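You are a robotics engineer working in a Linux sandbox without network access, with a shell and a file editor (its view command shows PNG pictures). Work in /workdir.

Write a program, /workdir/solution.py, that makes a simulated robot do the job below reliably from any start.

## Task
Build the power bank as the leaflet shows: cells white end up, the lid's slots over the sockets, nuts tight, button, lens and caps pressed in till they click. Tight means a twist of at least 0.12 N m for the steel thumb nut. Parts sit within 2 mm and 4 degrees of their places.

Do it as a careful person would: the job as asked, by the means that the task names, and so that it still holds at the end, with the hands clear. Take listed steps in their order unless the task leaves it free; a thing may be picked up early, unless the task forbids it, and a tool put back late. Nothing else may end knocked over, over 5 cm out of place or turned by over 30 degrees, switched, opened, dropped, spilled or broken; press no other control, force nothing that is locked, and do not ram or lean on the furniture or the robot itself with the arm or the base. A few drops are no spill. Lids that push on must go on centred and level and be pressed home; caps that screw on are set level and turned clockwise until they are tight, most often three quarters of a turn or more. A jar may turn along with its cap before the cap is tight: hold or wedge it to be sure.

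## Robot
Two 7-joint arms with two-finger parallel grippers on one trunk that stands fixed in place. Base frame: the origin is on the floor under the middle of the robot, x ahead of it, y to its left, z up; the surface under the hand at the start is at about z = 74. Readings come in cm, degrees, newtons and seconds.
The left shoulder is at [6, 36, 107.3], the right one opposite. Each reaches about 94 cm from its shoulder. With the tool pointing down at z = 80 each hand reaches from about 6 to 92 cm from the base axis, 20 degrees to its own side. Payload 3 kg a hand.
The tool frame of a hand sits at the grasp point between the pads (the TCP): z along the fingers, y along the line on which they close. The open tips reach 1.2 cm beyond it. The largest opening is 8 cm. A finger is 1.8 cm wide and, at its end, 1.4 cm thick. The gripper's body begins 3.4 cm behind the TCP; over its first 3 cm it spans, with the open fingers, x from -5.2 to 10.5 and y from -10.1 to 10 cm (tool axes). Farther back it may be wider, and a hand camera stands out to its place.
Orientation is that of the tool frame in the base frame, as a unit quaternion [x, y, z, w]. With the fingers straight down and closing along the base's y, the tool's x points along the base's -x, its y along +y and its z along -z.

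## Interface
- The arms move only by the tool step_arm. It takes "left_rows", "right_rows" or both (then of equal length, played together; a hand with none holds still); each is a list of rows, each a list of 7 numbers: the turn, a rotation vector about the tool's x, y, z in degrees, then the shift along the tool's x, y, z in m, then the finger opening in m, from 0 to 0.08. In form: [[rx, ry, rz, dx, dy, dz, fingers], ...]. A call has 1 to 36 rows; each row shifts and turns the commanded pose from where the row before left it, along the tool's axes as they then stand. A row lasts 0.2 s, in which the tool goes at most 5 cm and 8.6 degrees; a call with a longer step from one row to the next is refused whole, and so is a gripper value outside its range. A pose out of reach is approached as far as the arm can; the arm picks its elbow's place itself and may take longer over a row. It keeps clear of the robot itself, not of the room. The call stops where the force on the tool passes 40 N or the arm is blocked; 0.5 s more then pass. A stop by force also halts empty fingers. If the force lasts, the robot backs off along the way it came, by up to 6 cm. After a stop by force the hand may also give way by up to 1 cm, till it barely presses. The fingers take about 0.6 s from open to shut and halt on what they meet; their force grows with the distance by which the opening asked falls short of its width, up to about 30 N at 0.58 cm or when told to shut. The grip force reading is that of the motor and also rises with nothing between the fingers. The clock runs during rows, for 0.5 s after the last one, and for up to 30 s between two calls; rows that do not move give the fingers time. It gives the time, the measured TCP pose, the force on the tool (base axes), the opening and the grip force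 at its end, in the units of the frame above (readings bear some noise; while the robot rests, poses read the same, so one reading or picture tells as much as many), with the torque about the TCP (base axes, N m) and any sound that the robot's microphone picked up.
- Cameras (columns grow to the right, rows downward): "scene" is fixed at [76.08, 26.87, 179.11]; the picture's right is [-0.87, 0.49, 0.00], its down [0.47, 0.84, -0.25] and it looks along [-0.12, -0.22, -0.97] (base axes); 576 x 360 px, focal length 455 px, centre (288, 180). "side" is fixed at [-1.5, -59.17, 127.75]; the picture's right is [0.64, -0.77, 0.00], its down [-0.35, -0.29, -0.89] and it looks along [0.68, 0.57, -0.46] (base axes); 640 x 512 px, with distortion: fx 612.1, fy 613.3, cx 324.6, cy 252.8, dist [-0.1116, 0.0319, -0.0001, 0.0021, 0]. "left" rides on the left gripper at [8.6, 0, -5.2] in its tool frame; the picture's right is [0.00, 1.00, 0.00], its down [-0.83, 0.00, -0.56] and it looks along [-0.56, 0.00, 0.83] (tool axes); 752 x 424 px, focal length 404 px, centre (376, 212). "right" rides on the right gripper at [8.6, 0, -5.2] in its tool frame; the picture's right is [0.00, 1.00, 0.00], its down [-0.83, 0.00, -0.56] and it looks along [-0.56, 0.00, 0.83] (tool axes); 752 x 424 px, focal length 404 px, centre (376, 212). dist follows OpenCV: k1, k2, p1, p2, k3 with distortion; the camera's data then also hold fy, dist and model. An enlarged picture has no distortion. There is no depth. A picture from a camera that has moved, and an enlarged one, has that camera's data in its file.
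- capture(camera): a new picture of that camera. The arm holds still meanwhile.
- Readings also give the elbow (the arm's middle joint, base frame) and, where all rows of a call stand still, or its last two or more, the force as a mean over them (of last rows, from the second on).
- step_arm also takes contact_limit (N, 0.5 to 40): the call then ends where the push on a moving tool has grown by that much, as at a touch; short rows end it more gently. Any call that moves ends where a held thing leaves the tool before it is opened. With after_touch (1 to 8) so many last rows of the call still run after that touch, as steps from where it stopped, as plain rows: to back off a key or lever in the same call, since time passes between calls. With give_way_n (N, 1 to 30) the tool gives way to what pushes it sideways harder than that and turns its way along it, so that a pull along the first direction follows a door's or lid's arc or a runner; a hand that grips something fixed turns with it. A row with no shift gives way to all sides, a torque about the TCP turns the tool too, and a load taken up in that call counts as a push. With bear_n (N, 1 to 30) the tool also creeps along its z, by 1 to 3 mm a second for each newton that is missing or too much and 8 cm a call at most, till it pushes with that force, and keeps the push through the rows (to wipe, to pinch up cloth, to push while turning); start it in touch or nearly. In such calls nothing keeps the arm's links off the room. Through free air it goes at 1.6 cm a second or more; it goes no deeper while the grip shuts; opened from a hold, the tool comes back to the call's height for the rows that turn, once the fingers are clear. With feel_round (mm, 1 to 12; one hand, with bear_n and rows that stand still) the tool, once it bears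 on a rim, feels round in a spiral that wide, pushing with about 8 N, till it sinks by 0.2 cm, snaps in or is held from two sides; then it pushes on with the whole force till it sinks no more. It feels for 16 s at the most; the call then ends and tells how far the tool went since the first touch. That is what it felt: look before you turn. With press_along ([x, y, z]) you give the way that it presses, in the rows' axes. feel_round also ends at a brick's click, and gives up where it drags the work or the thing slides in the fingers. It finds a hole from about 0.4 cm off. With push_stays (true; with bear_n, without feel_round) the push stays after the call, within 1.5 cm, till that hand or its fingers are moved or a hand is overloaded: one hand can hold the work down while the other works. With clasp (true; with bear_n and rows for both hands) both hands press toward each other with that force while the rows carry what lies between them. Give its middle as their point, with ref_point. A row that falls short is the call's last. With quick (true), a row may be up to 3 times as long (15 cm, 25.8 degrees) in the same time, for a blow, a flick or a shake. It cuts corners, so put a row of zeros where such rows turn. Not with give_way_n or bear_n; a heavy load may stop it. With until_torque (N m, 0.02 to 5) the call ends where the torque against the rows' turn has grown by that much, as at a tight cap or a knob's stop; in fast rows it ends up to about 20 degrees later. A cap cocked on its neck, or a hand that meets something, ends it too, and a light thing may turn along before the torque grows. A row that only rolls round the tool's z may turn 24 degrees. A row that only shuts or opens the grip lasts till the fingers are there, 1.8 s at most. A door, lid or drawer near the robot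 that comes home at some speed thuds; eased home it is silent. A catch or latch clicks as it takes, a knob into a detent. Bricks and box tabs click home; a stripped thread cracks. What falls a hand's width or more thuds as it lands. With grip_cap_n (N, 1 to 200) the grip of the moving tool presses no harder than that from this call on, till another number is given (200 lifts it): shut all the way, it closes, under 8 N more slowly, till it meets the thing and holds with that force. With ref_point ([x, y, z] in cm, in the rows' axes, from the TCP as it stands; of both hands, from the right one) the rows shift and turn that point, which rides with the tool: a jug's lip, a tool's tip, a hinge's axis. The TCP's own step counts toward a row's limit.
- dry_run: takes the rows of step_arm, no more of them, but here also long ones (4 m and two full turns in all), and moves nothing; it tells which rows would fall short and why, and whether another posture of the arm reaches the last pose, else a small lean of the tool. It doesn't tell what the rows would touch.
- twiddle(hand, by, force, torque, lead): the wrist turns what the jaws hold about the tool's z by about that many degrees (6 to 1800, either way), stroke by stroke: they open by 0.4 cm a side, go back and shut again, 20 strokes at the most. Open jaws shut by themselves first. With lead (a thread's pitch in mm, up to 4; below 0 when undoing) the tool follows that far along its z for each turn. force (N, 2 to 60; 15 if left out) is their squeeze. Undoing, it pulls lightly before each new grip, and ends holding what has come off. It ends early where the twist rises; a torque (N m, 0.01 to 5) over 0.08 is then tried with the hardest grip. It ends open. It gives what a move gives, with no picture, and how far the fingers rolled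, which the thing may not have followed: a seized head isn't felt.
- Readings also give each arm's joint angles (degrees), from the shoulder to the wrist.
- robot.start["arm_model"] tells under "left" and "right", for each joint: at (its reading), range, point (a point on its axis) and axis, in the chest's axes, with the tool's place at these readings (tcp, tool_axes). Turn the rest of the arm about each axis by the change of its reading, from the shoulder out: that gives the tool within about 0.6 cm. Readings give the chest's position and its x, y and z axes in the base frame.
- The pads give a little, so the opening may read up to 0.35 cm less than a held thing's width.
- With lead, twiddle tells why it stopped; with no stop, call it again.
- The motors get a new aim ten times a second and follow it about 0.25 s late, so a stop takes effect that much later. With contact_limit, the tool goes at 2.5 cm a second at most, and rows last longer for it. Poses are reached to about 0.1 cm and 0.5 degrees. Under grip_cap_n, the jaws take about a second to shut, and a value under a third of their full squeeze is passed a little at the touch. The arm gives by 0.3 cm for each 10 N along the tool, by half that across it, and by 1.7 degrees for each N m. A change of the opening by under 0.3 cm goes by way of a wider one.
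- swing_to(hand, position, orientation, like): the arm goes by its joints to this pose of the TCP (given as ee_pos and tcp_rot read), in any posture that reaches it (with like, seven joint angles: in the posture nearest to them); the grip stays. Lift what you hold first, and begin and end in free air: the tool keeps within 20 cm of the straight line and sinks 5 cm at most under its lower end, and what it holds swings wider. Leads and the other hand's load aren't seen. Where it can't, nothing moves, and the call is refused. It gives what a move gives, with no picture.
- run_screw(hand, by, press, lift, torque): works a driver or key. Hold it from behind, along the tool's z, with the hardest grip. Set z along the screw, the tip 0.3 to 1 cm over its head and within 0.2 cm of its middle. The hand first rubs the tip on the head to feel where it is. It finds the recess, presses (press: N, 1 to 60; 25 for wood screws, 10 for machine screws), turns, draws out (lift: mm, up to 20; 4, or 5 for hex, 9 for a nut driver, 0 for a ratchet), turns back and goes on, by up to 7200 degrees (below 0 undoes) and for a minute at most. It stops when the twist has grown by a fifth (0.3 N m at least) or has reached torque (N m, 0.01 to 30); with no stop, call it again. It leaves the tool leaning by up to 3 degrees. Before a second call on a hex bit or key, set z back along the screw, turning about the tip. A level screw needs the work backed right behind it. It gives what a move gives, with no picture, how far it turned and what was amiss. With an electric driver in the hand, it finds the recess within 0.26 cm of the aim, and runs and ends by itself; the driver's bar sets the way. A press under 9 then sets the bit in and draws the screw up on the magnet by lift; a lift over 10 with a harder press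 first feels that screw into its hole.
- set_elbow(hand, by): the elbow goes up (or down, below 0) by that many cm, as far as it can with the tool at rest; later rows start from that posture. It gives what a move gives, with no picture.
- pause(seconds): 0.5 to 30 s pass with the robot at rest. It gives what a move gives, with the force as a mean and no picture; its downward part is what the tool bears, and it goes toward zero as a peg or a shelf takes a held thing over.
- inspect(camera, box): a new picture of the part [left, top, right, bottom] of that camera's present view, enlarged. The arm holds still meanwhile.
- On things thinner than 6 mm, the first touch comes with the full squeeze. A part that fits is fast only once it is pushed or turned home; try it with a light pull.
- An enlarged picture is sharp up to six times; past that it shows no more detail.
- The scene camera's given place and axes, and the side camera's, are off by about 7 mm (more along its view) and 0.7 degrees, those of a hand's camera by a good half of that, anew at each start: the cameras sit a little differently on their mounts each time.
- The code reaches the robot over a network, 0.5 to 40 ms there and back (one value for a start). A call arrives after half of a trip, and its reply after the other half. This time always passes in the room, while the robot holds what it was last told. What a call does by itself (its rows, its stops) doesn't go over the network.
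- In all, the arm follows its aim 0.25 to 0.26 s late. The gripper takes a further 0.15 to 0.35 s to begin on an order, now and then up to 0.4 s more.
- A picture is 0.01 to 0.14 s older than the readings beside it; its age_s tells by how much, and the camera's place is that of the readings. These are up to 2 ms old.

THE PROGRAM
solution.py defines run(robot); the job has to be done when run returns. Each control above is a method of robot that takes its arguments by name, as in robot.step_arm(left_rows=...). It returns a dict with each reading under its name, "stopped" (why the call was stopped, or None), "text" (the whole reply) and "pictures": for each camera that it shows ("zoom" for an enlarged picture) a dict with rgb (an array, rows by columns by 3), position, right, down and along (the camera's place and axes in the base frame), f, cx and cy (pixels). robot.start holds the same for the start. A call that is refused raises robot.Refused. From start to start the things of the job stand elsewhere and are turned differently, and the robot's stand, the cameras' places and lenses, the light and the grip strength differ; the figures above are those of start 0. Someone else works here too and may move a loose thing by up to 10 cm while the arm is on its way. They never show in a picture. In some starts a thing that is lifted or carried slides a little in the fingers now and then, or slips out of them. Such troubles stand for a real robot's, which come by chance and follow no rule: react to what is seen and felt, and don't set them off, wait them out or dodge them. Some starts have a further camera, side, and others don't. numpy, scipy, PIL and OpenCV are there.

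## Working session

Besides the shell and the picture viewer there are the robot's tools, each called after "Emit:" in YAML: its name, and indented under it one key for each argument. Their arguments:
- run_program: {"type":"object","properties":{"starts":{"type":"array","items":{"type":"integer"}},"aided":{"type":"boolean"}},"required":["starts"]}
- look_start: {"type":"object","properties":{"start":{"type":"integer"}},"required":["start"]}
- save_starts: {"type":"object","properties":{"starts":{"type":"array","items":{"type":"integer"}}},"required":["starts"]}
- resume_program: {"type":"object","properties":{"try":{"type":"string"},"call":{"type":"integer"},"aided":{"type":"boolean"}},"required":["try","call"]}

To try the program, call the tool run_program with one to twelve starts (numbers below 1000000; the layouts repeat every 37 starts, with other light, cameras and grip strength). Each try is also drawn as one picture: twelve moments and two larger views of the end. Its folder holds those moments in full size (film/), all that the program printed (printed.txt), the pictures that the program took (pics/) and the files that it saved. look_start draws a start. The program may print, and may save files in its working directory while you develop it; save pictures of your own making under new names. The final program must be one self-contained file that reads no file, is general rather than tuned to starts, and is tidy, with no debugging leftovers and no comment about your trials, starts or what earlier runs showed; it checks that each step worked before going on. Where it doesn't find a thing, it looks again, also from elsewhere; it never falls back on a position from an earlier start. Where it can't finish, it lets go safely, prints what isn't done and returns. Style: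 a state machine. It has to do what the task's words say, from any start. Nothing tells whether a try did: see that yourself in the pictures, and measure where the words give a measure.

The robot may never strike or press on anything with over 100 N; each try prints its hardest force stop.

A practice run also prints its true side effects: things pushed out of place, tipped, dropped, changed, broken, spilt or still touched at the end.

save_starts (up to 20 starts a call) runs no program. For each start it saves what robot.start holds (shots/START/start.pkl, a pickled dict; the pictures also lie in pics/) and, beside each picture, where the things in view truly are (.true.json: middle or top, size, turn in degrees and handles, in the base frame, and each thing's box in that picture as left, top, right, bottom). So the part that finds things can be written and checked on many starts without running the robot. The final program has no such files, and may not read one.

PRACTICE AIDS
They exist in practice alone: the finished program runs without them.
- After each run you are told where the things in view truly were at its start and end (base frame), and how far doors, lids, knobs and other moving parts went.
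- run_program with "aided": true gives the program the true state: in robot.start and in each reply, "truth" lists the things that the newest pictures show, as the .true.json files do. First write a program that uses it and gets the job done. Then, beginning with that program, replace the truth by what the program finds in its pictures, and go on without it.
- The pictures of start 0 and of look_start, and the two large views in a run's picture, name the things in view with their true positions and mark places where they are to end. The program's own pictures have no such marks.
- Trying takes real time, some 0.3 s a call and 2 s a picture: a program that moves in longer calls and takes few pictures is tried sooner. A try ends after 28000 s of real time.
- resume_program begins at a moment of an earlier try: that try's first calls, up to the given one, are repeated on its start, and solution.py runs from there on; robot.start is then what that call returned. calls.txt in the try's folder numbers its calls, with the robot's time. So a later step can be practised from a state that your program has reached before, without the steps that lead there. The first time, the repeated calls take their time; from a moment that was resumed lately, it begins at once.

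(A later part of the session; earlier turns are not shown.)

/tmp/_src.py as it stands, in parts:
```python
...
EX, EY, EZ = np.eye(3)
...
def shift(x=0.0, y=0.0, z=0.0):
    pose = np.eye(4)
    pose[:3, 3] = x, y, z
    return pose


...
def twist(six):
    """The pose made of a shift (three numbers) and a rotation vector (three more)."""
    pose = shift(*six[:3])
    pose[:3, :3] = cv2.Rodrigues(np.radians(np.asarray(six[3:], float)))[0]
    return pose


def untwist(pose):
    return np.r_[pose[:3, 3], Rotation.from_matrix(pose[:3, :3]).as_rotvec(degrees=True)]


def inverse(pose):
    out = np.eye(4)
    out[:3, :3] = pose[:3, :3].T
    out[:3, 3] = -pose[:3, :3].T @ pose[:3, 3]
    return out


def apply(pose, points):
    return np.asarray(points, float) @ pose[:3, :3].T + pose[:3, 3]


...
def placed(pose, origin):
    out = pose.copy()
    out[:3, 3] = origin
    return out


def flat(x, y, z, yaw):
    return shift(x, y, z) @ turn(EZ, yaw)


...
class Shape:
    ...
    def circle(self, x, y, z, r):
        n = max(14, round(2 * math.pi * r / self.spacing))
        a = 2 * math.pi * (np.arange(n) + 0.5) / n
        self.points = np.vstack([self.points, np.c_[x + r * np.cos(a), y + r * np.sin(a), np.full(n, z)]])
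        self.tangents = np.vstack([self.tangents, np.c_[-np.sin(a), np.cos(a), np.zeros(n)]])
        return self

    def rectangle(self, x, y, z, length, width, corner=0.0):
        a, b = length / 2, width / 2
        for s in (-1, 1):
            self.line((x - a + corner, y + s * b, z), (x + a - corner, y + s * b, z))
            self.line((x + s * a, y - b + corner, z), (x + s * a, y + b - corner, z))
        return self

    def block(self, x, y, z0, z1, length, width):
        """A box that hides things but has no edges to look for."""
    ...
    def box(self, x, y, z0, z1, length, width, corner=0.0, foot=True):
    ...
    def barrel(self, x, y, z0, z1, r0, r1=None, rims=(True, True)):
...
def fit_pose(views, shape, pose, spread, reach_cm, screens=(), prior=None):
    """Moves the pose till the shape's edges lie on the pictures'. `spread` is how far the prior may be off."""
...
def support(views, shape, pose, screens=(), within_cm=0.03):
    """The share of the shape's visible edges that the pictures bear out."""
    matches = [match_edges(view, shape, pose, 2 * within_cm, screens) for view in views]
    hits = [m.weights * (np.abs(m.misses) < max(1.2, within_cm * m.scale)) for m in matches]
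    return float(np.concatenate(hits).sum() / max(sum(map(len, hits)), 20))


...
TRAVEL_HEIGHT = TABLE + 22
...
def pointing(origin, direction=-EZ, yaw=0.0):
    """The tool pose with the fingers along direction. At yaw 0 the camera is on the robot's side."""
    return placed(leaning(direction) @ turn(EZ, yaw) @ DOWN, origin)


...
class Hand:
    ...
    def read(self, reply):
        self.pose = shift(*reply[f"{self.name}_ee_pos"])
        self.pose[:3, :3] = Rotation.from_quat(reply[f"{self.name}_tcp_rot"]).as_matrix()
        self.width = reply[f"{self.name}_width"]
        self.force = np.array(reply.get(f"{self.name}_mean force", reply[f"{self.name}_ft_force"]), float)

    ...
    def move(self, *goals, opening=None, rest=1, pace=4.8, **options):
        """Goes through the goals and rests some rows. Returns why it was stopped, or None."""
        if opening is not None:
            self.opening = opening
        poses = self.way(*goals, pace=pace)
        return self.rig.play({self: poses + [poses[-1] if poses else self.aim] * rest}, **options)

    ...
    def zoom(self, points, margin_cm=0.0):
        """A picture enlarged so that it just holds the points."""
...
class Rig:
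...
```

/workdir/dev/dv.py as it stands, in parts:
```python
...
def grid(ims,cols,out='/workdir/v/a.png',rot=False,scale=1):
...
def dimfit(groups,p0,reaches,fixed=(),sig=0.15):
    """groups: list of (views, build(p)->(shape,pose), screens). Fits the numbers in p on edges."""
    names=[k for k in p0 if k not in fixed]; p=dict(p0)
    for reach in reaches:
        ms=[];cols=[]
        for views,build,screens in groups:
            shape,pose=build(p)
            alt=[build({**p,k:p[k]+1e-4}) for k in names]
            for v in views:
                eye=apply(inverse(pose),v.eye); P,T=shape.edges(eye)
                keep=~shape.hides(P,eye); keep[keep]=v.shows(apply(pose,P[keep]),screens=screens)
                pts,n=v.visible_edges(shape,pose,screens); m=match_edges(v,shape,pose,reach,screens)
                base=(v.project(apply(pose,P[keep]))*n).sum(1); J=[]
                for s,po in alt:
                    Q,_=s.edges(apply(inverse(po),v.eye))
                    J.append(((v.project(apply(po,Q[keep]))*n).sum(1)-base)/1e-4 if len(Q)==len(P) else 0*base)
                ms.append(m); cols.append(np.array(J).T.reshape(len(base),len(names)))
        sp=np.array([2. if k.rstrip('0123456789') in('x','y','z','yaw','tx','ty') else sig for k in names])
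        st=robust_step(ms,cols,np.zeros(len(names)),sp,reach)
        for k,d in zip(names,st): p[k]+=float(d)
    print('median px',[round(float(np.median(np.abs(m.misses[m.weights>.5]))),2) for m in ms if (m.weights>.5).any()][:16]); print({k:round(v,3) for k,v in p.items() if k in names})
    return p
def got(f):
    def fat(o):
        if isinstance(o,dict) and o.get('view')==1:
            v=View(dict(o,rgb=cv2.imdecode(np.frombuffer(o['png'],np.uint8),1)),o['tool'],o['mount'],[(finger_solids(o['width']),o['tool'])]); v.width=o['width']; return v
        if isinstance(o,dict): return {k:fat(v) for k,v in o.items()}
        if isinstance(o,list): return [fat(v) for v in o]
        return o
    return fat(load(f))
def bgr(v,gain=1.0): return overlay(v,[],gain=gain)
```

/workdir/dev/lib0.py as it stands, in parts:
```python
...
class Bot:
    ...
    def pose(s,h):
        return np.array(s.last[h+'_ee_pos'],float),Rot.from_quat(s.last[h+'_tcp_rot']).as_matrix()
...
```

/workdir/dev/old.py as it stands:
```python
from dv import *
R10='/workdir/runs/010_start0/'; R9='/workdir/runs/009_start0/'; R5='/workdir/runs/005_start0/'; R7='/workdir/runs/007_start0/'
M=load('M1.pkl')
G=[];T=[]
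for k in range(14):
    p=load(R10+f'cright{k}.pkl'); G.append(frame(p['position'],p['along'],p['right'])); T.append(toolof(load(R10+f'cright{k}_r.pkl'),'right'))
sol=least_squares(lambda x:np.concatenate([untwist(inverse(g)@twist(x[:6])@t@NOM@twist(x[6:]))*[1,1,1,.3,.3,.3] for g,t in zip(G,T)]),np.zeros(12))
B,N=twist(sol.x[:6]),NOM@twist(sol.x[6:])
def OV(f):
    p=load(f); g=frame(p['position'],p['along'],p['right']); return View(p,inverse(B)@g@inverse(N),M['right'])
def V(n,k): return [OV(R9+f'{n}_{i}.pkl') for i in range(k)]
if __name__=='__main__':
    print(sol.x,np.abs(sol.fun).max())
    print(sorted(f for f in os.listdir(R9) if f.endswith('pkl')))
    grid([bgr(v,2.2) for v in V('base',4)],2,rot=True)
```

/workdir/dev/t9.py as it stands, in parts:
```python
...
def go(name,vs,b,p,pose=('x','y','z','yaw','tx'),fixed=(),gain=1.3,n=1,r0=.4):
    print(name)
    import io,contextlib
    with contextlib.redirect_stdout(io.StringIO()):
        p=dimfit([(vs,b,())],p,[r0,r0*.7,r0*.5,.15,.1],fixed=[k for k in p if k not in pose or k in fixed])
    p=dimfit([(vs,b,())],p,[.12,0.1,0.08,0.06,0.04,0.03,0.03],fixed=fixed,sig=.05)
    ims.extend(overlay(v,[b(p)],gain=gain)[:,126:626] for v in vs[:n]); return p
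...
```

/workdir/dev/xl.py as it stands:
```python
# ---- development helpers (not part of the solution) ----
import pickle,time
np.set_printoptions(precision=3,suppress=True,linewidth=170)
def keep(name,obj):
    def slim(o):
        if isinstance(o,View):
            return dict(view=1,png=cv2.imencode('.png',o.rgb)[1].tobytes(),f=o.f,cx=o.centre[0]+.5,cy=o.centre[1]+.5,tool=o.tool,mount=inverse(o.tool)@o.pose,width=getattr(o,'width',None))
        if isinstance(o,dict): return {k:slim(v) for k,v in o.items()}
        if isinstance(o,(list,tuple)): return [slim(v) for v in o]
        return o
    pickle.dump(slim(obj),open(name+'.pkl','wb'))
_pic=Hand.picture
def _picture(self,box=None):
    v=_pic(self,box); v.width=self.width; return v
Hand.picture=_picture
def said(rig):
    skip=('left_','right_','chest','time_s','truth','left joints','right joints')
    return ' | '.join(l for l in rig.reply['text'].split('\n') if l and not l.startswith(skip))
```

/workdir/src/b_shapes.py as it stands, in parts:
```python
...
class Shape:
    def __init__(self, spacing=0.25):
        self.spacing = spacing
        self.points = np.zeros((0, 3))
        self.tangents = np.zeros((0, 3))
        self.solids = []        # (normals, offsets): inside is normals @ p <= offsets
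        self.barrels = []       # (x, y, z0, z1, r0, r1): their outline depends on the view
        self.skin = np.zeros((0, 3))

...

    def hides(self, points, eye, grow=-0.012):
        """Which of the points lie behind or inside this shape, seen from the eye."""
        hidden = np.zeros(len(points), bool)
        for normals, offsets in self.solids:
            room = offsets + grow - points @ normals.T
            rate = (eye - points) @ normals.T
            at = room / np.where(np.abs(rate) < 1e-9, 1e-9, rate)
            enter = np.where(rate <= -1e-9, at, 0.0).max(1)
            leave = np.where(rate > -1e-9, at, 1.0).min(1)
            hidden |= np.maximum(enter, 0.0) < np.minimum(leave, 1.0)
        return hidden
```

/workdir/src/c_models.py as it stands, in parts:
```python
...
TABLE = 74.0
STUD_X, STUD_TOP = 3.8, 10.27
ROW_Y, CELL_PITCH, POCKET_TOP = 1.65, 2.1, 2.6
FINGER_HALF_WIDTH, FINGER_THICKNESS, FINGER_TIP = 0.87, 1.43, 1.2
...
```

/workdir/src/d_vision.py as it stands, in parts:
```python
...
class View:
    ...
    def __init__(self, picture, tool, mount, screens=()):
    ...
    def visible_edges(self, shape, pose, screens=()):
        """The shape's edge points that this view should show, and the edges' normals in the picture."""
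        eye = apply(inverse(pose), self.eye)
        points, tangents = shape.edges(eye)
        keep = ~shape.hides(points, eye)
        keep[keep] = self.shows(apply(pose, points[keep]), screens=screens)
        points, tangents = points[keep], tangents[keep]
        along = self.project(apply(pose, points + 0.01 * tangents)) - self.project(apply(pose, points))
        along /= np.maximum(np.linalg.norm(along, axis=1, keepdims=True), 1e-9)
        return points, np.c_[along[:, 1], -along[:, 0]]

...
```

View /workdir/v/a.png

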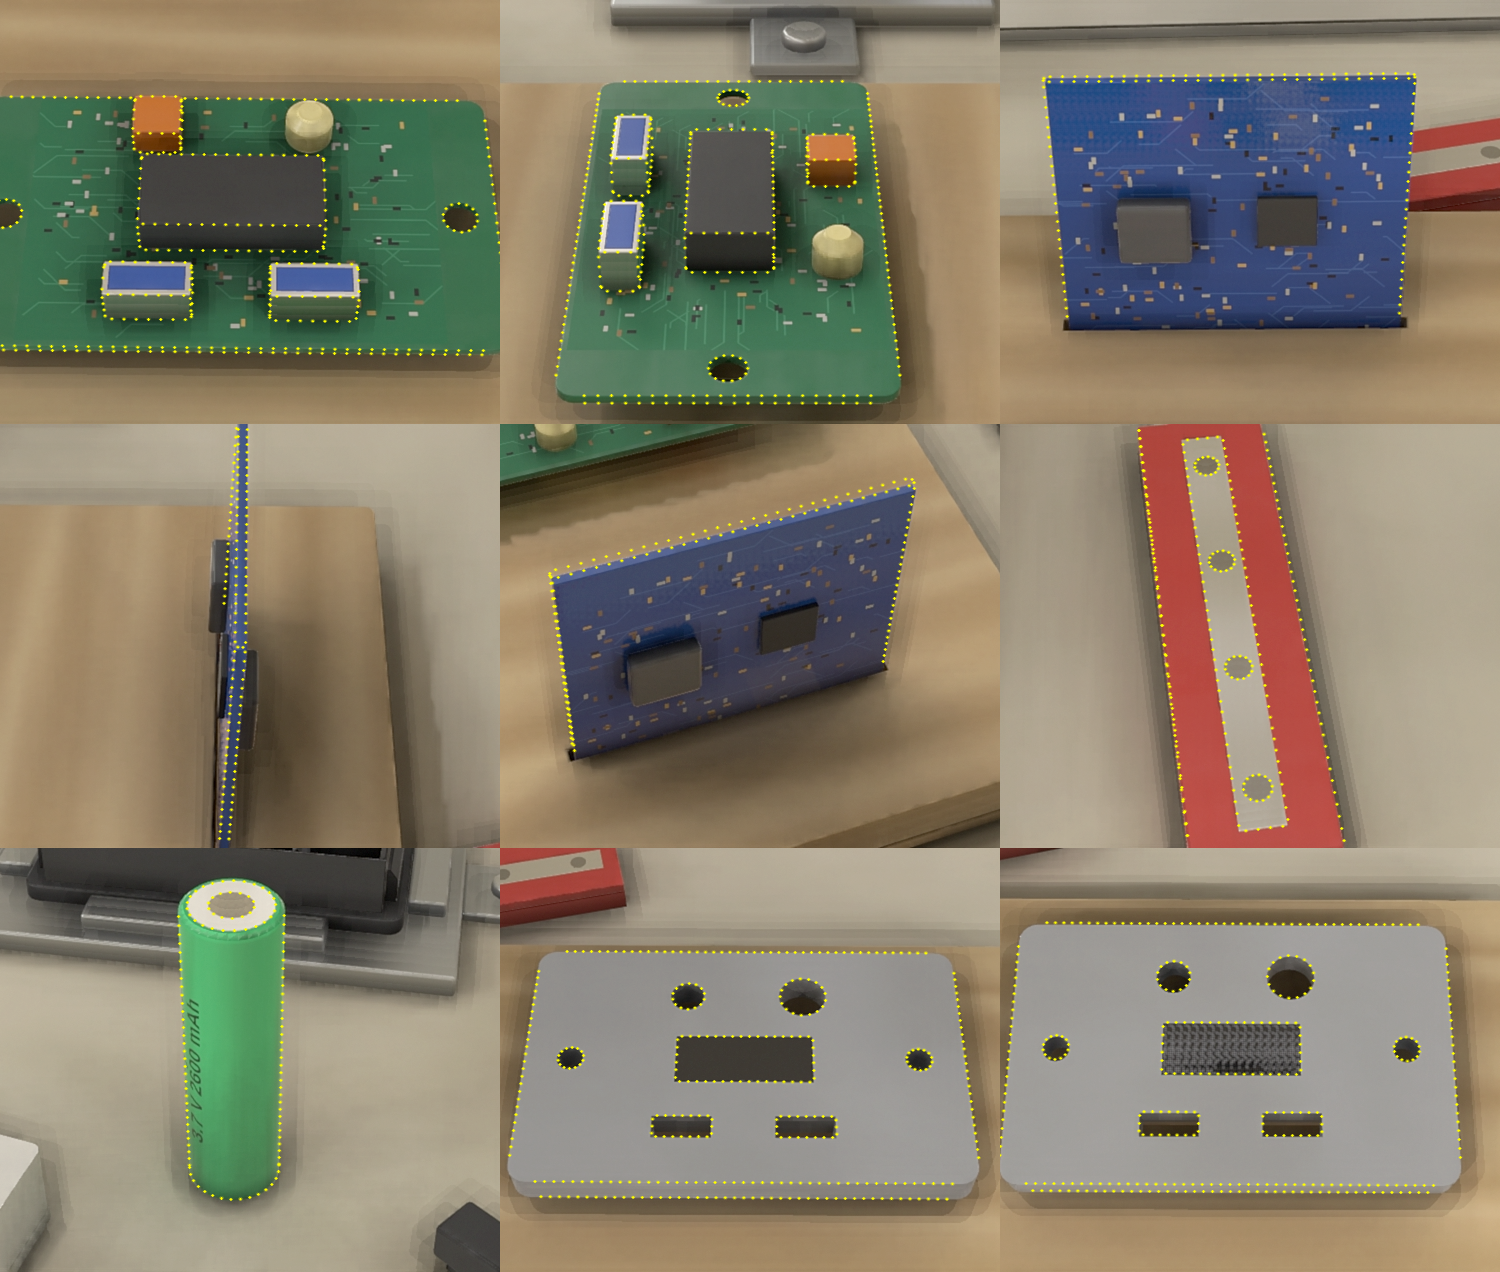

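View /workdir/v/b.png

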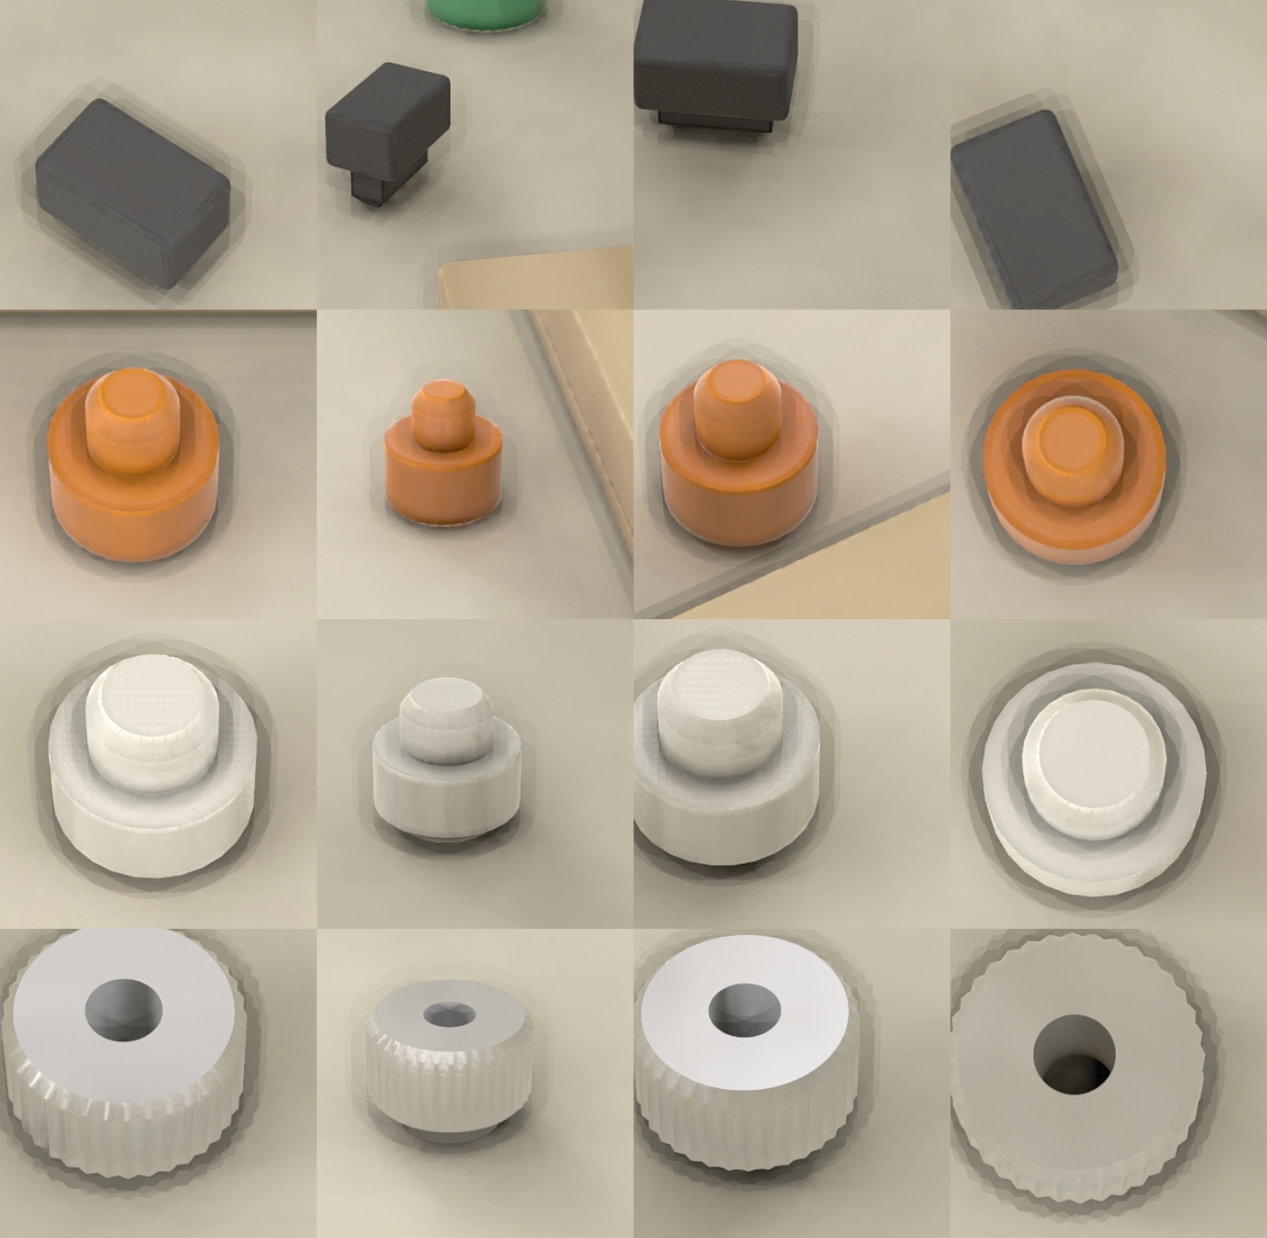

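```bash
cd /workdir/dev; cat > t10.py <<'EOF'
exec(open('t9.py').read().split('def sb')[0])
def btn(p):
    s=Shape(0.0713).barrel(0,0,p['h0'],p['h1'],p['R']).barrel(0,0,p['h1'],p['h2'],p['r'],rims=(1,0)).barrel(0,0,p['h2'],p['h3'],p['r'],p['r2'],rims=(0,1))
    return s,flat(p['x'],p['y'],74,0)
go('btn',V('btn',4),btn,dict(x=54.4,y=-14,h0=0.03,h1=.78,h2=1.22,h3=1.39,R=.65,r=.35,r2=.23),n=2,r0=.2)
go('lens',V('lens',4),btn,dict(x=50.5,y=-8.2,h0=.24,h1=.94,h2=1.38,h3=1.54,R=.8,r=.5,r2=.38),n=2,r0=.2)
def nut(p):
    s=Shape(0.0713).barrel(0,0,0,p['h0'],p['r'],rims=(1,0)).barrel(0,0,p['h0'],p['h1'],p['R'],rims=(1,0)).barrel(0,0,p['h1'],p['h2'],p['R'],p['r2'],rims=(0,1)).circle(0,0,p['h2'],p['hr'])
    return s,flat(p['x'],p['y'],74,0)
go('nut',V('nut',4),nut,dict(x=39.2,y=-23.05,h0=.39,h1=1.15,h2=1.27,R=.91,r=.59,r2=.82,hr=.286),n=2,r0=.2)
def cap(p):
    s=Shape(0.0713).box(0,0,p['h1'],p['h2'],p['L'],p['W']).box(0,0,p['h0'],p['h1'],p['l'],p['w'])
    return s,flat(p['x'],p['y'],74,p['yaw'])
for n,c in(('cap1',(57.2,-2.0)),('cap2',(45.4,-18.4))):
    vs=V(n,4); p=dict(h0=.15,h1=.62,h2=1.35,L=1.58,W=.98,l=1.15,w=.45); s,_=cap(dict(p,x=0,y=0,yaw=0))
    best=max(((support(vs,s,q),untwist(q)) for q in (fit_pose(vs,s,flat(c[0]+dx,c[1]+dy,74,yaw),[.5,.5,.01,.01,.01,20],.4) for yaw in range(0,180,30) for dx,dy in((0,0),(.3,.3),(.3,-.3),(-.3,.3)))),key=lambda a:a[0]); print(best)
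    go(n,vs,cap,dict(p,x=best[1][0],y=best[1][1],yaw=best[1][5]),n=3,r0=.1,gain=2.2)
grid([i[:,50:450] for i in ims],4,rot=True,scale=.85)
EOF
python3 t10.py
```

```text
btn
median px [0.39, 1.1, 1.32, 1.6]
{'x': 54.21, 'y': -14.008, 'h0': 0.078, 'h1': 0.792, 'h2': 1.224, 'h3': 1.393, 'R': 0.647, 'r': 0.347, 'r2': 0.233}
lens
median px [1.17, 1.36, 1.5, 1.91]
{'x': 50.309, 'y': -8.359, 'h0': 0.242, 'h1': 0.928, 'h2': 1.381, 'h3': 1.539, 'R': 0.8, 'r': 0.498, 'r2': 0.378}
nut
median px [2.29, 1.26, 0.66, 1.18]
{'x': 39.176, 'y': -23.043, 'h0': 0.416, 'h1': 1.173, 'h2': 1.3, 'R': 0.913, 'r': 0.599, 'r2': 0.82, 'hr': 0.286}
(0.2812530407652087, array([ 56.445,  -2.022,  74.009,  -0.   ,   0.   , 143.006]))
cap1
median px [1.24, 2.28, 1.03, 0.68]
{'h0': 0.111, 'h1': 0.633, 'h2': 1.39, 'L': 1.576, 'W': 0.915, 'l': 1.202, 'w': 0.404, 'x': np.float64(56.457), 'y': np.float64(-2.004), 'yaw': np.float64(143.059)}
(0.5343247516181011, array([ 45.245, -18.719,  74.003,   0.   ,   0.   ,  38.357]))
cap2
median px [1.53, 0.94, 1.14, 1.18]
{'h0': 0.098, 'h1': 0.627, 'h2': 1.352, 'L': 1.557, 'W': 0.992, 'l': 1.163, 'w': 0.508, 'x': np.float64(45.24), 'y': np.float64(-18.725), 'yaw': np.float64(38.22)}
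```

View /workdir/v/a.png

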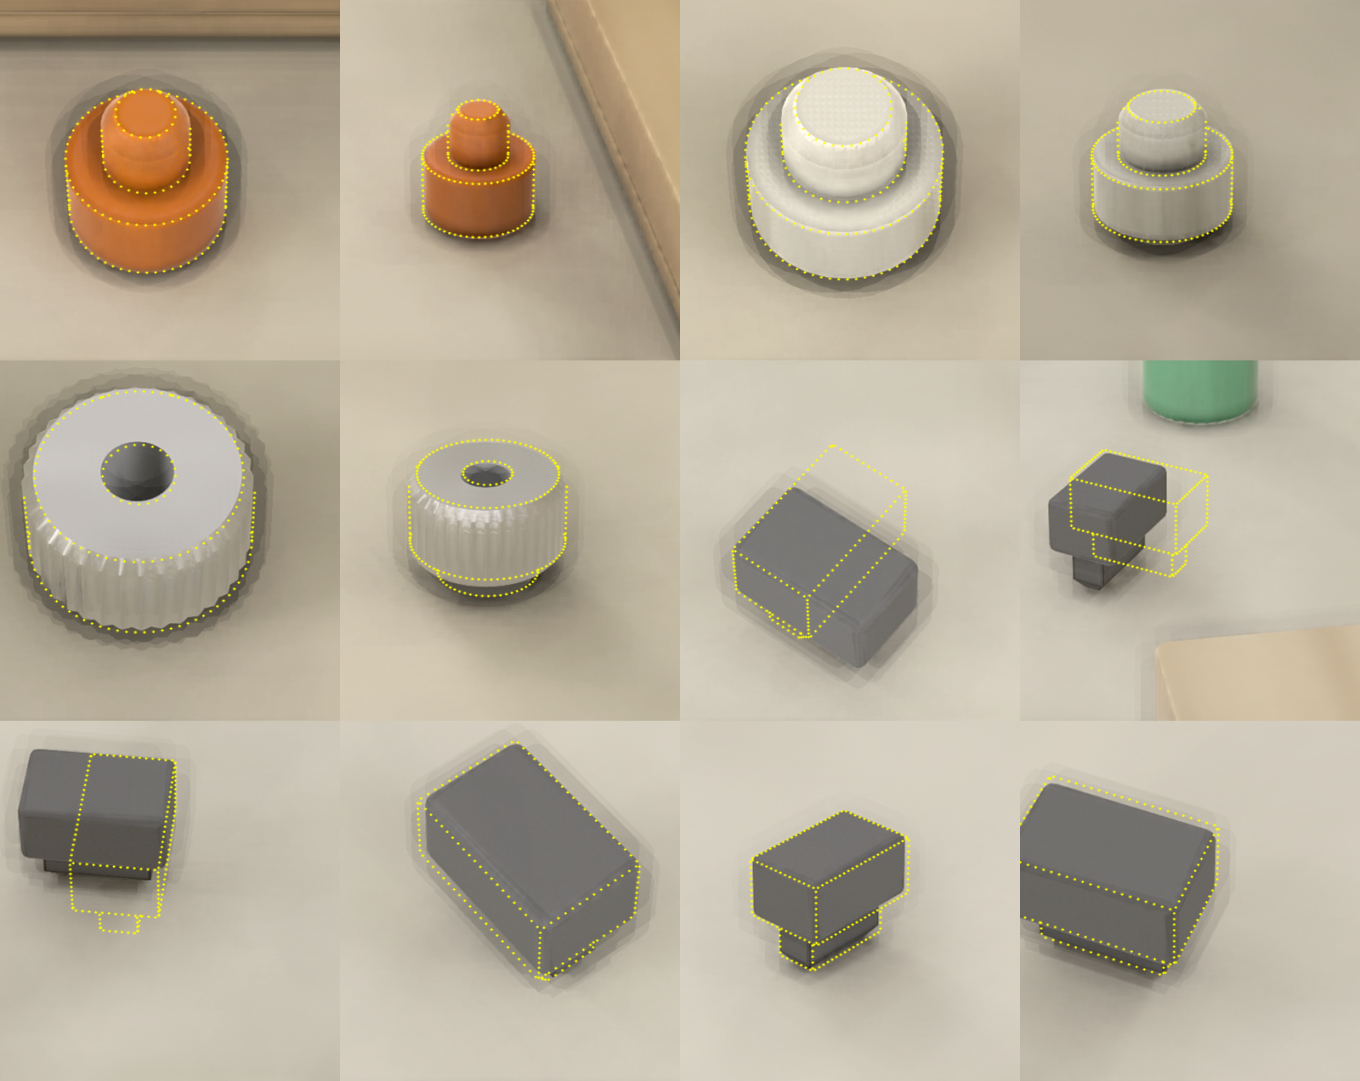

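```bash
cd /workdir; python3 - <<'EOF'
p='src/b_shapes.py'; s=open(p).read()
s=s.replace('''    def __init__(self, spacing=0.25):
        self.spacing = spacing
''','''    def __init__(self, spacing=0.25, outline_only=False):
        self.spacing = spacing
        self.outline_only = outline_only    # for a dark thing with soft edges
''')
s=s.replace('''    def hides(self, points, eye, grow=-0.012):''','''    def visible(self, points, tangents, eye):
        """Which of these edge points the eye can make out."""
        seen = ~self.hides(points, eye)
        if self.outline_only:
            aside = np.cross(tangents, points - eye)
            aside *= 0.03 / np.maximum(np.linalg.norm(aside, axis=1, keepdims=True), 1e-9)
            seen &= ~(self.hides(2 * (points + aside) - eye, eye) & self.hides(2 * (points - aside) - eye, eye))
        return seen

    def hides(self, points, eye, grow=-0.012):''')
open(p,'w').write(s)
p='src/d_vision.py'; s=open(p).read()
s=s.replace("keep = ~shape.hides(points, eye)\n","keep = shape.visible(points, tangents, eye)\n")
open(p,'w').write(s)
p='dev/dv.py'; s=open(p).read()
s=s.replace("keep=~shape.hides(P,eye);","keep=shape.visible(P,T,eye);")
open(p,'w').write(s)
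EOF
cd dev; cat > t10.py <<'EOF'
exec(open('t9.py').read().split('def sb')[0])
def cap(p):
    s=Shape(0.0713,True).box(0,0,p['h1'],p['h2'],p['L'],p['W']).box(0,0,p['h0'],p['h1'],p['l'],p['w'])
    return s,flat(p['x'],p['y'],74,p['yaw'])
for n,c in(('cap1',(56.5,-2.3)),('cap2',(45.24,-18.7))):
    vs=V(n,4); p=dict(h0=.12,h1=.62,h2=1.37,L=1.56,W=.92,l=1.2,w=.44); s,_=cap(dict(p,x=0,y=0,yaw=0))
    best=max(((support(vs,s,q),untwist(q)) for q in (fit_pose(vs,s,flat(c[0]+dx,c[1]+dy,74,yaw),[.5,.5,.01,.01,.01,20],.4) for yaw in range(0,180,30) for dx,dy in((0,0),))),key=lambda a:a[0]); print(best)
    go(n,vs,cap,dict(p,x=best[1][0],y=best[1][1],yaw=best[1][5]),n=4,r0=.1,gain=2.2)
grid([i[:,50:450] for i in ims],4,rot=True,scale=.85)
EOF
python3 t10.py
```

```text
(0.7712320335744536, array([56.012, -2.064, 74.006,  0.   ,  0.   , 52.981]))
cap1
median px [0.8, 1.38, 1.15, 1.08]
{'h0': 0.155, 'h1': 0.66, 'h2': 1.383, 'L': 1.563, 'W': 0.95, 'l': 1.204, 'w': 0.421, 'x': np.float64(56.014), 'y': np.float64(-2.069), 'yaw': np.float64(53.037)}
(0.7283953873945731, array([ 45.254, -18.743,  73.998,   0.   ,   0.   ,  38.403]))
cap2
median px [1.6, 0.96, 1.02, 1.39]
{'h0': 0.133, 'h1': 0.627, 'h2': 1.353, 'L': 1.554, 'W': 0.993, 'l': 1.186, 'w': 0.508, 'x': np.float64(45.242), 'y': np.float64(-18.725), 'yaw': np.float64(38.217)}
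```

View /workdir/v/a.png

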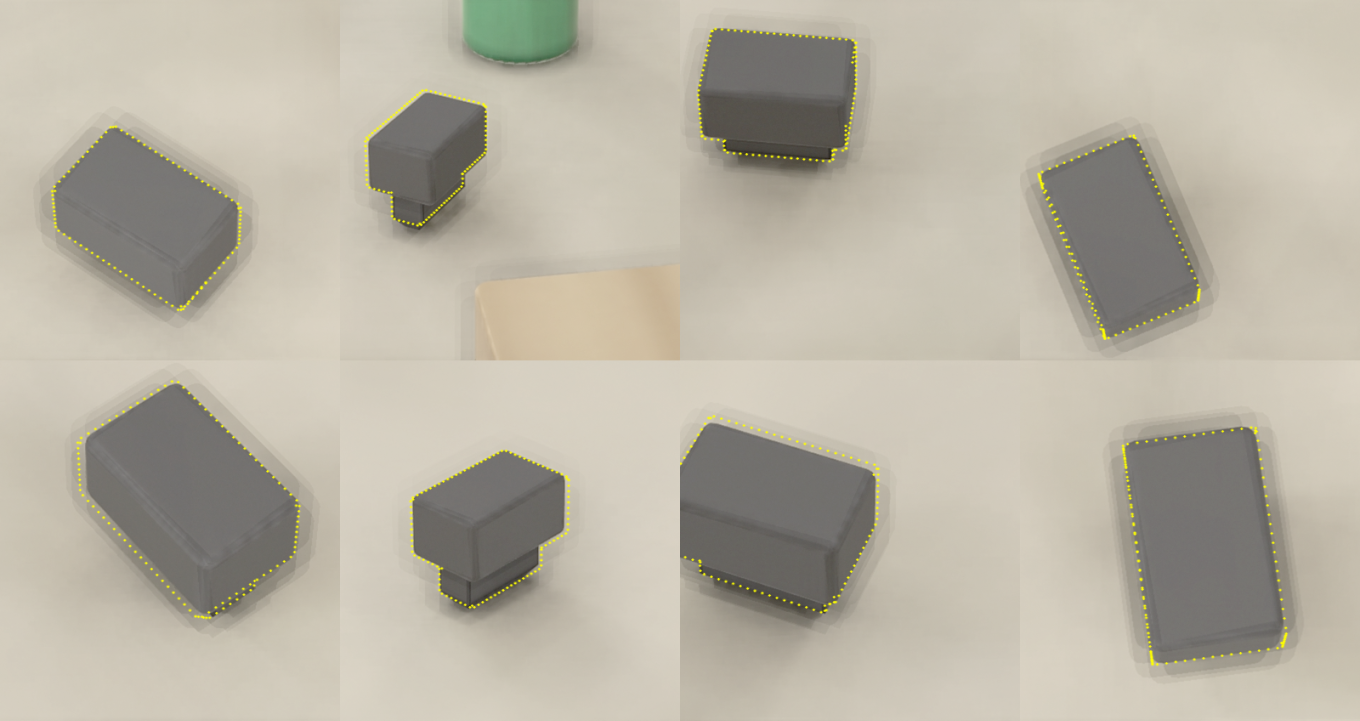

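```bash
cd /workdir; cat >> src/c_models.py <<'EOF'
def cell_shape():
    return Shape(0.12).barrel(0, 0, 0.11, 6.4, 0.908, rims=(1, 0)).circle(0, 0, 6.5, 0.758).circle(0, 0, 6.5, 0.397)


def charger_shape():
    return Shape(0.15).box(0, 0, 0, 6.0, 5.78, 0.15)


def bar_shape():
    shape = Shape(0.15).box(0, 0, 0, 0.86, 8.49, 2.2).rectangle(0, 0, 0.86, 7.6, 0.715)
    for k in range(4):
        shape.circle((k - 1.5) * CELL_PITCH, 0, 0.86, 0.213)
    return shape


def socket_board_shape():
    shape = Shape(0.15).box(0, 0, 0, 0.15, 8.8, 5.0, corner=0.35)
    shape.box(0, 0, 0.15, 0.917, 3.0, 1.39).box(-1.3, 1.7, 0.15, 0.69, 0.8, 0.8)
    for s in (-1, 1):
        shape.circle(s * STUD_X, 0, 0.15, 0.287).box(s * 1.3, -1.7, 0.15, 0.907, 1.36, 0.596)
    return shape


def sleeve_shape():
    shape = Shape(0.25).rectangle(0, 0, 7.8, 9.6, 6.0, corner=0.45).rectangle(0, 0, 0, 9.6, 6.0, corner=0.45)
    for s in (-1, 1):
        shape.block(0, s * 2.92, 0, 7.8, 9.0, 0.16).block(s * 4.72, 0, 0, 7.8, 0.16, 5.4)
        for t in (-1, 1):
            shape.barrel(s * 4.45, t * 2.65, 0, 7.8, 0.35, rims=(0, 0))
    return shape


def lid_shape():
    shape = Shape(0.15).box(0, 0, 0, 0.7, 9.6, 6.0, corner=0.5).rectangle(0, 0, 0.7, 2.99, 1.19)
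    for s in (-1, 1):
        shape.circle(s * STUD_X, 0, 0.7, 0.277).rectangle(s * 1.3, -1.7, 0.7, 1.246, 0.506)
    return shape.circle(-1.3, 1.7, 0.7, 0.366).circle(1.3, 1.7, 0.7, 0.518)


def nut_shape():
    shape = Shape(0.07).barrel(0, 0, 0, 0.416, 0.6, rims=(1, 0)).barrel(0, 0, 0.416, 1.173, 0.913, rims=(1, 0))
    return shape.barrel(0, 0, 1.173, 1.3, 0.913, 0.82, rims=(0, 1)).circle(0, 0, 1.3, 0.286).circle(0, 0, 0, 0.286)


def plug_shape(stem, head, head_top):
    shape = Shape(0.07).barrel(0, 0, 0, 0.165, stem - 0.118, stem, rims=(1, 0))
    return shape.barrel(0, 0, 0.165, 0.605, stem, rims=(0, 1)).barrel(0, 0, 0.605, head_top, head)


def cap_shape():
    return Shape(0.07, outline_only=True).box(0, 0, 0.65, 1.385, 1.56, 0.95).box(0, 0, 0.15, 0.65, 1.2, 0.42)


EOF
cat >> dev/xl.py <<'EOF'
def rig0(robot):
    if 'left' not in robot.start.get('pictures',{}):
        fake=dict(f=403.7,cx=376,cy=212,rgb=np.zeros((424,752,3)))
        robot.start['pictures']=dict(left=fake,right=fake)
    rig=Rig(robot); N=rig.left.mount
    rig.right.mount=N@twist([-0.319,-0.071,0.2,0.181,0.167,-0.225]); rig.left.mount=N@twist([-0.211,-0.194,-0.187,-0.015,-0.189,0.022])
    return rig
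BASE0=flat(69.003,5.005,74.0,-90.02)
def lift(p,dz): return shift(0,0,dz)@p
def at_z(p,z): return placed(p,np.r_[p[:2,3],z])
def travel(h,goal,z=TRAVEL_HEIGHT,**k):
    z=max(z,goal[2,3]); return h.move(at_z(h.aim,max(z,h.aim[2,3])),at_z(goal,z),goal,**k)
def err(h,goal=None): 
    g=h.aim if goal is None else goal; return np.r_[h.pose[:3,3]-g[:3,3],untwist(h.pose@inverse(g))[3:]]
def log(h,tag,goal=None): print(tag,'z',round(h.pose[2,3]-TABLE,2),'err',err(h,goal).round(2),'F',h.force.round(1),'w',h.width,'gf',h.rig.reply[h.name+'_gripper_force'],'t',h.rig.reply['time_s'],said(h.rig))
def grip(yaw,tip): return pointing((0,0,tip+FINGER_TIP),-EZ,yaw)
EOF
cat > dev/e8.py <<'EOF'
def run(robot):
    rig=rig0(robot); h=rig.left; out={}
    rig.right.move(pointing((42,-38,108)))
    travel(h,pointing((45,30,76.2)),opening=0); log(h,'above')
    h.move(pointing((45,30,74.8)),pace=0.1,contact_limit=3); log(h,'touch shut')
    h.move(rest=3); log(h,'rest')
    h.move(pointing((45,30,76.2)),opening=3,rest=3)
    h.move(pointing((45,30,74.8)),pace=0.1,contact_limit=3); log(h,'touch open')
    h.move(rest=3); log(h,'rest')
    cell=cell_shape()
    C=[(69.9,34.7,74),(69.1,23.9,74),(58.2,2.9,74),(56.5,39.7,74)]
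    for k,(c,X) in enumerate(zip(C,(-3.15,3.15,-1.05,1.05))):
        P=flat(*c,0); g=grip(0,6.5-0.9)
        travel(h,lift(P@g,4),opening=4,rest=2)
        v=h.zoom(apply(P,cell.skin),.6); P=fit_pose([v],cell,P,[.3,.3,.02,.3,.3,.01],.3); print('cell',P[:3,3],support([v],cell,P))
        P=flat(*P[:3,3],0)
        h.move(P@g,pace=2); log(h,'at')
        h.move(opening=0,rest=1,grip_cap_n=[200,15,10,200][k]); log(h,'shut')
        h.move(rest=2); log(h,'shut2')
        S=BASE0@flat(X,1.65,1.08,90); goal=S@g
        travel(h,lift(goal,3.5),rest=2); log(h,'over')
        v=h.zoom(apply(h.pose@inverse(g),cell.skin),.6); out[f'in{k}']=v
        Q=fit_pose([v],cell,h.pose@inverse(g),[.2,.1,.1,2,2,.01],.2); g2=inverse(Q)@h.pose; print('in hand',untwist(g@inverse(g2)),support([v],cell,Q))
        h.move(lift(goal,1.9),pace=1); log(h,'near')
        for dz in (1.3,1.0)+((.5,0.1,-.1) if k<2 else ()):
            s=h.move(lift(goal,dz),pace=0.2,contact_limit=4); log(h,f'dz{dz}',goal)
            if s: break
        h.move(opening=2.6,rest=3); log(h,'open',goal)
        h.move(lift(goal,5),pace=2,rest=2)
        v=h.zoom(apply(S,cell.skin),.6); out[f'seat{k}']=v
        Q=fit_pose([v],cell,S,[.1,.1,.3,1,1,.01],.3); print('seated',untwist(inverse(S)@Q),support([v],cell,Q))
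    keep('out',out)
EOF
dev/mk dev/e8.py
```

```text
694 solution.py
```

Emit:
run_program:
  starts: [0]
  aided: true

```text
start 0: the program ran to its end; ended at 90 s after 65 calls; force stops 0; side effects: none; picture: runs/013_start0/film.png
truly, at the start (base frame, cm): lithium cell middle [56.5, 39.7, 77.2], turned 61.0 degrees; lithium cell middle [51.1, 18.5, 77.6], turned -53.0 degrees; lithium cell middle [50.4, 14.1, 77.6], turned -6.0 degrees; lithium cell middle [49.6, 9.8, 77.6], turned 41.0 degrees; lithium cell middle [69.9, 34.7, 77.2], turned 99.0 degrees; lithium cell middle [69.1, 23.9, 77.2], turned -16.0 degrees; lithium cell middle [55.1, 13.3, 77.6], turned -178.0 degrees; lithium cell middle [58.2, 2.9, 77.2], turned -129.0 degrees; upright charging board middle [76.2, -12.0, 77.4], turned -90.0 degrees; contact bar middle [60.7, -37.9, 74.4], turned 8.0 degrees; contact bar middle [81.7, -18.2, 74.4], turned 103.0 degrees; socket board middle [67.5, -12.0, 76.7], turned -90.0 degrees; aluminium sleeve middle [77.5, 24.6, 77.9], turned -53.0 degrees; power bank lid middle [74.5, -26.0, 76.5], turned -90.0 degrees; steel thumb nut middle [62.9, 18.7, 74.6], turned 131.0 degrees; steel thumb nut middle [39.2, -23.0, 74.6], turned -148.0 degrees
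truly, at the end (base frame, cm): lithium cell middle [70.7, 4.0, 78.3], turned 56.0 degrees; lithium cell middle [51.1, 18.5, 77.6], turned -53.0 degrees; lithium cell middle [50.4, 14.1, 77.6], turned -6.0 degrees; lithium cell middle [49.6, 9.8, 77.6], turned 41.0 degrees; lithium cell middle [70.6, 8.1, 78.3], turned 99.0 degrees; lithium cell middle [70.7, 1.9, 78.3], turned -14.0 degrees; lithium cell middle [55.1, 13.3, 77.6], turned -178.0 degrees; lithium cell middle [70.7, 6.1, 78.3], turned -128.0 degrees; upright charging board middle [76.2, -12.0, 77.4], turned -90.0 degrees; contact bar middle [60.7, -37.9, 74.4], turned 8.0 degrees; contact bar middle [81.7, -18.2, 74.4], turned 103.0 degrees; socket board middle [67.5, -12.0, 76.7], turned -90.0 degrees; aluminium sleeve middle [77.5, 24.6, 77.9], turned -53.0 degrees; power bank lid middle [74.5, -26.0, 76.5], turned -90.0 degrees; steel thumb nut middle [62.9, 18.7, 74.6], turned 131.0 degrees; steel thumb nut middle [39.2, -23.0, 74.6], turned -148.0 degrees
0.5] w 1.74 gf 14.5 t 49.2 
dz0.5 z 8.34 err [0.03 0.02 0.46 0.   0.   0.02] F [-0.4 -0.9  0.5] w 1.74 gf 14.5 t 50.5 
dz0.1 z 7.91 err [-0.   -0.05  0.03  0.    0.    0.02] F [-0.3  0.7  0.7] w 1.74 gf 14.4 t 51.7 
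dz-0.1 z 7.89 err [ 0.01 -0.05  0.01  0.    0.    0.02] F [0.8 0.9 1.7] w 1.77 gf 14.2 t 52.6 
open z 7.79 err [ 0.02 -0.05 -0.09  0.    0.    0.02] F [0.  0.  0.5] w 2.61 gf 0.2 t 54.1 
seated [-0.059 -0.153  0.032 -1.181  0.477  0.   ] 0.49631789433987206
cell [58.174  2.947 74.004] 0.9842105263157894
at z 6.8 err [-0.12  0.   -0.    0.    0.    0.  ] F [ 0.   0.1 -0.7] w 4.06 gf 0.0 t 59.3 
shut z 6.81 err [-0.11 -0.01  0.01  0.    0.   -0.11] F [-0.  0.  0.] w 1.77 gf 8.1 t 61.8 
shut2 z 6.81 err [-0.11 -0.01  0.01  0.    0.   -0.11] F [-0.3  0.2 -0.3] w 1.77 gf 8.1 t 62.8 
over z 11.5 err [-0.11  0.05  0.12  0.    0.    0.02] F [ 0.4 -0.1 -0.9] w 1.77 gf 8.8 t 65.7 
in hand [ 0.09  -0.014 -0.026 -0.093  0.338  0.   ] 0.975609756097561
near z 9.79 err [-0.1   0.05  0.01  0.    0.   -0.09] F [-0.7 -1.   0.2] w 1.77 gf 8.2 t 66.8 
dz1.3 z 9.21 err [ 0.03  0.03  1.33  0.    0.   -0.09] F [-0.9  0.2  0. ] w 1.78 gf 8.6 t 68.2 
dz1.0 z 8.84 err [ 0.03  0.04  0.96  0.    0.   -0.09] F [-0.5  0.4  0.3] w 1.78 gf 9.0 t 69.3 
open z 8.84 err [ 0.03  0.04  0.96  0.    0.   -0.09] F [ 0.1 -0.1 -0. ] w 2.57 gf 0.1 t 70.6 
seated [-0.086 -0.001  0.046  0.021  0.499 -0.   ] 0.8806148567286793
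cell [56.507 39.676 73.999] 1.0
at z 6.82 err [-0.1   0.14  0.02  0.    0.    0.  ] F [ 0.1  0.3 -0.2] w 3.98 gf 0.0 t 76.8 
shut z 6.82 err [-0.1   0.14  0.02  0.    0.    0.  ] F [-0.2 -0.1  0.1] w 1.69 gf 30.1 t 77.9 
shut2 z 6.82 err [-0.1   0.14  0.02  0.    0.    0.  ] F [ 0.2 -0.   0.2] w 1.69 gf 30.2 t 78.9 
over z 11.6 err [ 0.1  -0.15  0.22  0.    0.    0.02] F [ 0.3 -0.  -0.6] w 1.71 gf 30.1 t 83.0 
in hand [ 0.097 -0.121 -0.031 -1.156  0.225  0.   ] 0.9221935005241448
near z 9.88 err [-0.03 -0.08  0.1   0.    0.    0.02] F [-0.3 -0.1 -0.7] w 1.71 gf 30.4 t 84.1 
dz1.3 z 9.33 err [0.05 0.04 1.45 0.   0.   0.02] F [-0.5 -0.1 -0.4] w 1.71 gf 29.8 t 85.5 
dz1.0 z 9.23 err [0.04 0.05 1.35 0.   0.   0.02] F [-1.   0.   0.1] w 1.71 gf 30.3 t 86.8 stopped in row 3 (left hand): the force on the tool changed by as much as was asked; the commanded pose now lies on the row's line, as far along as the tool got
open z 9.24 err [0.04 0.05 1.36 0.   0.   0.02] F [-0.2  0.  -0.2] w 2.63 gf 0.1 t 88.3 
seated [ 0.029  0.055  0.016 -0.006  0.364 -0.   ] 0.9002363128958636
```

```bash
cd /workdir; head -32 runs/013_start0/printed.txt | cut -c1-260; cd dev; python3 -c "
from dv import *
o=got('../runs/013_start0/out.pkl')
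grid([bgr(o[k],1.3)[:,150:600] for k in('in0','in1','in3','seat0','seat1','seat3')],3,rot=True,scale=.9)"
```

```text
above z 2.04 err [ 0.22  0.02 -0.16  0.    0.    0.  ] F [-0.2 -0.3  0.4] w 0.0 gf 23.0 t 5.5 
touch shut z 1.24 err [0. 0. 0. 0. 0. 0.] F [ 0.   0.  -1.5] w 0.0 gf 23.7 t 8.4 stopped in row 12 (left hand): the force on the tool changed by as much as was asked; the commanded pose now lies on the row's line, as far along as the tool got
rest z 1.24 err [ 0.01 -0.01  0.    0.    0.    0.  ] F [-0.1  0.1  0.2] w 0.0 gf 22.9 t 9.5 
touch open z 1.22 err [0. 0. 0. 0. 0. 0.] F [ 0.1  0.1 -0.2] w 2.99 gf 0.0 t 13.8 stopped in row 12 (left hand): the force on the tool changed by as much as was asked; the commanded pose now lies on the row's line, as far along as the tool got
rest z 1.22 err [ 0.   -0.01  0.    0.    0.    0.  ] F [0.2 0.2 0.2] w 2.99 gf 0.1 t 15.0 
cell [69.876 34.704 74.001] 1.0
at z 6.73 err [ 0.13 -0.01 -0.07  0.    0.    0.  ] F [ 0.8  0.4 -0.4] w 4.02 gf 0.1 t 19.9 
shut z 6.74 err [ 0.13 -0.01 -0.06  0.    0.    0.  ] F [0.1 0.1 0.1] w 1.76 gf 30.1 t 21.1 
shut2 z 6.74 err [ 0.13 -0.01 -0.06  0.    0.    0.  ] F [-0.2 -0.2 -0.1] w 1.76 gf 30.0 t 22.0 
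over z 11.26 err [-0.14 -0.08 -0.12  0.    0.    0.02] F [ 0.2 -0.2 -0.9] w 1.76 gf 29.9 t 25.5 
in hand [-0.148 -0.     0.03  -0.002  0.282  0.   ] 0.7642585215206039
near z 9.73 err [ 0.04 -0.02 -0.05  0.    0.    0.02] F [-0.3  0.2 -1.4] w 1.76 gf 30.0 t 26.7 
dz1.3 z 9.21 err [ 0.05 -0.03  1.33  0.    0.    0.02] F [ 0.4 -0.6 -0.9] w 1.76 gf 30.0 t 28.0 
dz1.0 z 8.91 err [ 0.04 -0.01  1.03 -0.   -0.11  0.02] F [ 1.3 -0.2 -1.1] w 1.76 gf 30.1 t 29.1 
dz0.5 z 8.34 err [ 0.04 -0.06  0.46  0.    0.    0.02] F [ 0.5  0.1 -0.3] w 1.76 gf 29.5 t 30.4 
dz0.1 z 7.94 err [ 0.06 -0.08  0.06  0.    0.    0.02] F [ 0.1 -0.3 -1.1] w 1.76 gf 29.8 t 31.6 
dz-0.1 z 7.84 err [ 0.05 -0.07 -0.04  0.    0.    0.02] F [0.6 0.4 2. ] w 1.76 gf 29.7 t 32.5 
open z 7.77 err [ 0.03 -0.05 -0.11  0.    0.    0.02] F [-0.1 -0.3  0.1] w 2.64 gf 0.0 t 34.0 
seated [-0.137 -0.093  0.03  -0.001  0.283  0.   ] 0.6702695152953564
cell [69.047 23.916 74.003] 1.0
at z 6.79 err [-0.01 -0.03 -0.01  0.    0.    0.  ] F [0.8 0.3 0.3] w 4.03 gf 0.0 t 39.5 
shut z 6.78 err [-0.02 -0.04 -0.02  0.    0.    0.  ] F [ 0.1 -0.3  0. ] w 1.74 gf 14.1 t 41.4 
shut2 z 6.78 err [-0.02 -0.04 -0.02  0.    0.    0.  ] F [-0.3 -0.4  0.1] w 1.74 gf 14.7 t 42.3 
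over z 11.37 err [-0.17 -0.01 -0.01  0.    0.    0.02] F [ 0.3  0.1 -1.2] w 1.74 gf 14.4 t 45.6 
in hand [ 0.017  0.053 -0.025  0.481  0.268  0.   ] 0.7760228285859618
near z 9.79 err [-0.06  0.08  0.01  0.    0.    0.02] F [ 0.5  0.3 -0.3] w 1.74 gf 13.9 t 46.8 
dz1.3 z 9.19 err [-0.04  0.01  1.31 -0.11  0.    0.02] F [ 0.5 -0.6  0.7] w 1.74 gf 14.3 t 48.1 
dz1.0 z 8.9 err [0.02 0.01 1.02 0.   0.   0.02] F [ 0.4  0.1 -0.5] w 1.74 gf 14.5 t 49.2 
dz0.5 z 8.34 err [0.03 0.02 0.46 0.   0.   0.02] F [-0.4 -0.9  0.5] w 1.74 gf 14.5 t 50.5 
dz0.1 z 7.91 err [-0.   -0.05  0.03  0.    0.    0.02] F [-0.3  0.7  0.7] w 1.74 gf 14.4 t 51.7 
dz-0.1 z 7.89 err [ 0.01 -0.05  0.01  0.    0.    0.02] F [0.8 0.9 1.7] w 1.77 gf 14.2 t 52.6 
open z 7.79 err [ 0.02 -0.05 -0.09  0.    0.    0.02] F [0.  0.  0.5] w 2.61 gf 0.2 t 54.1 
```

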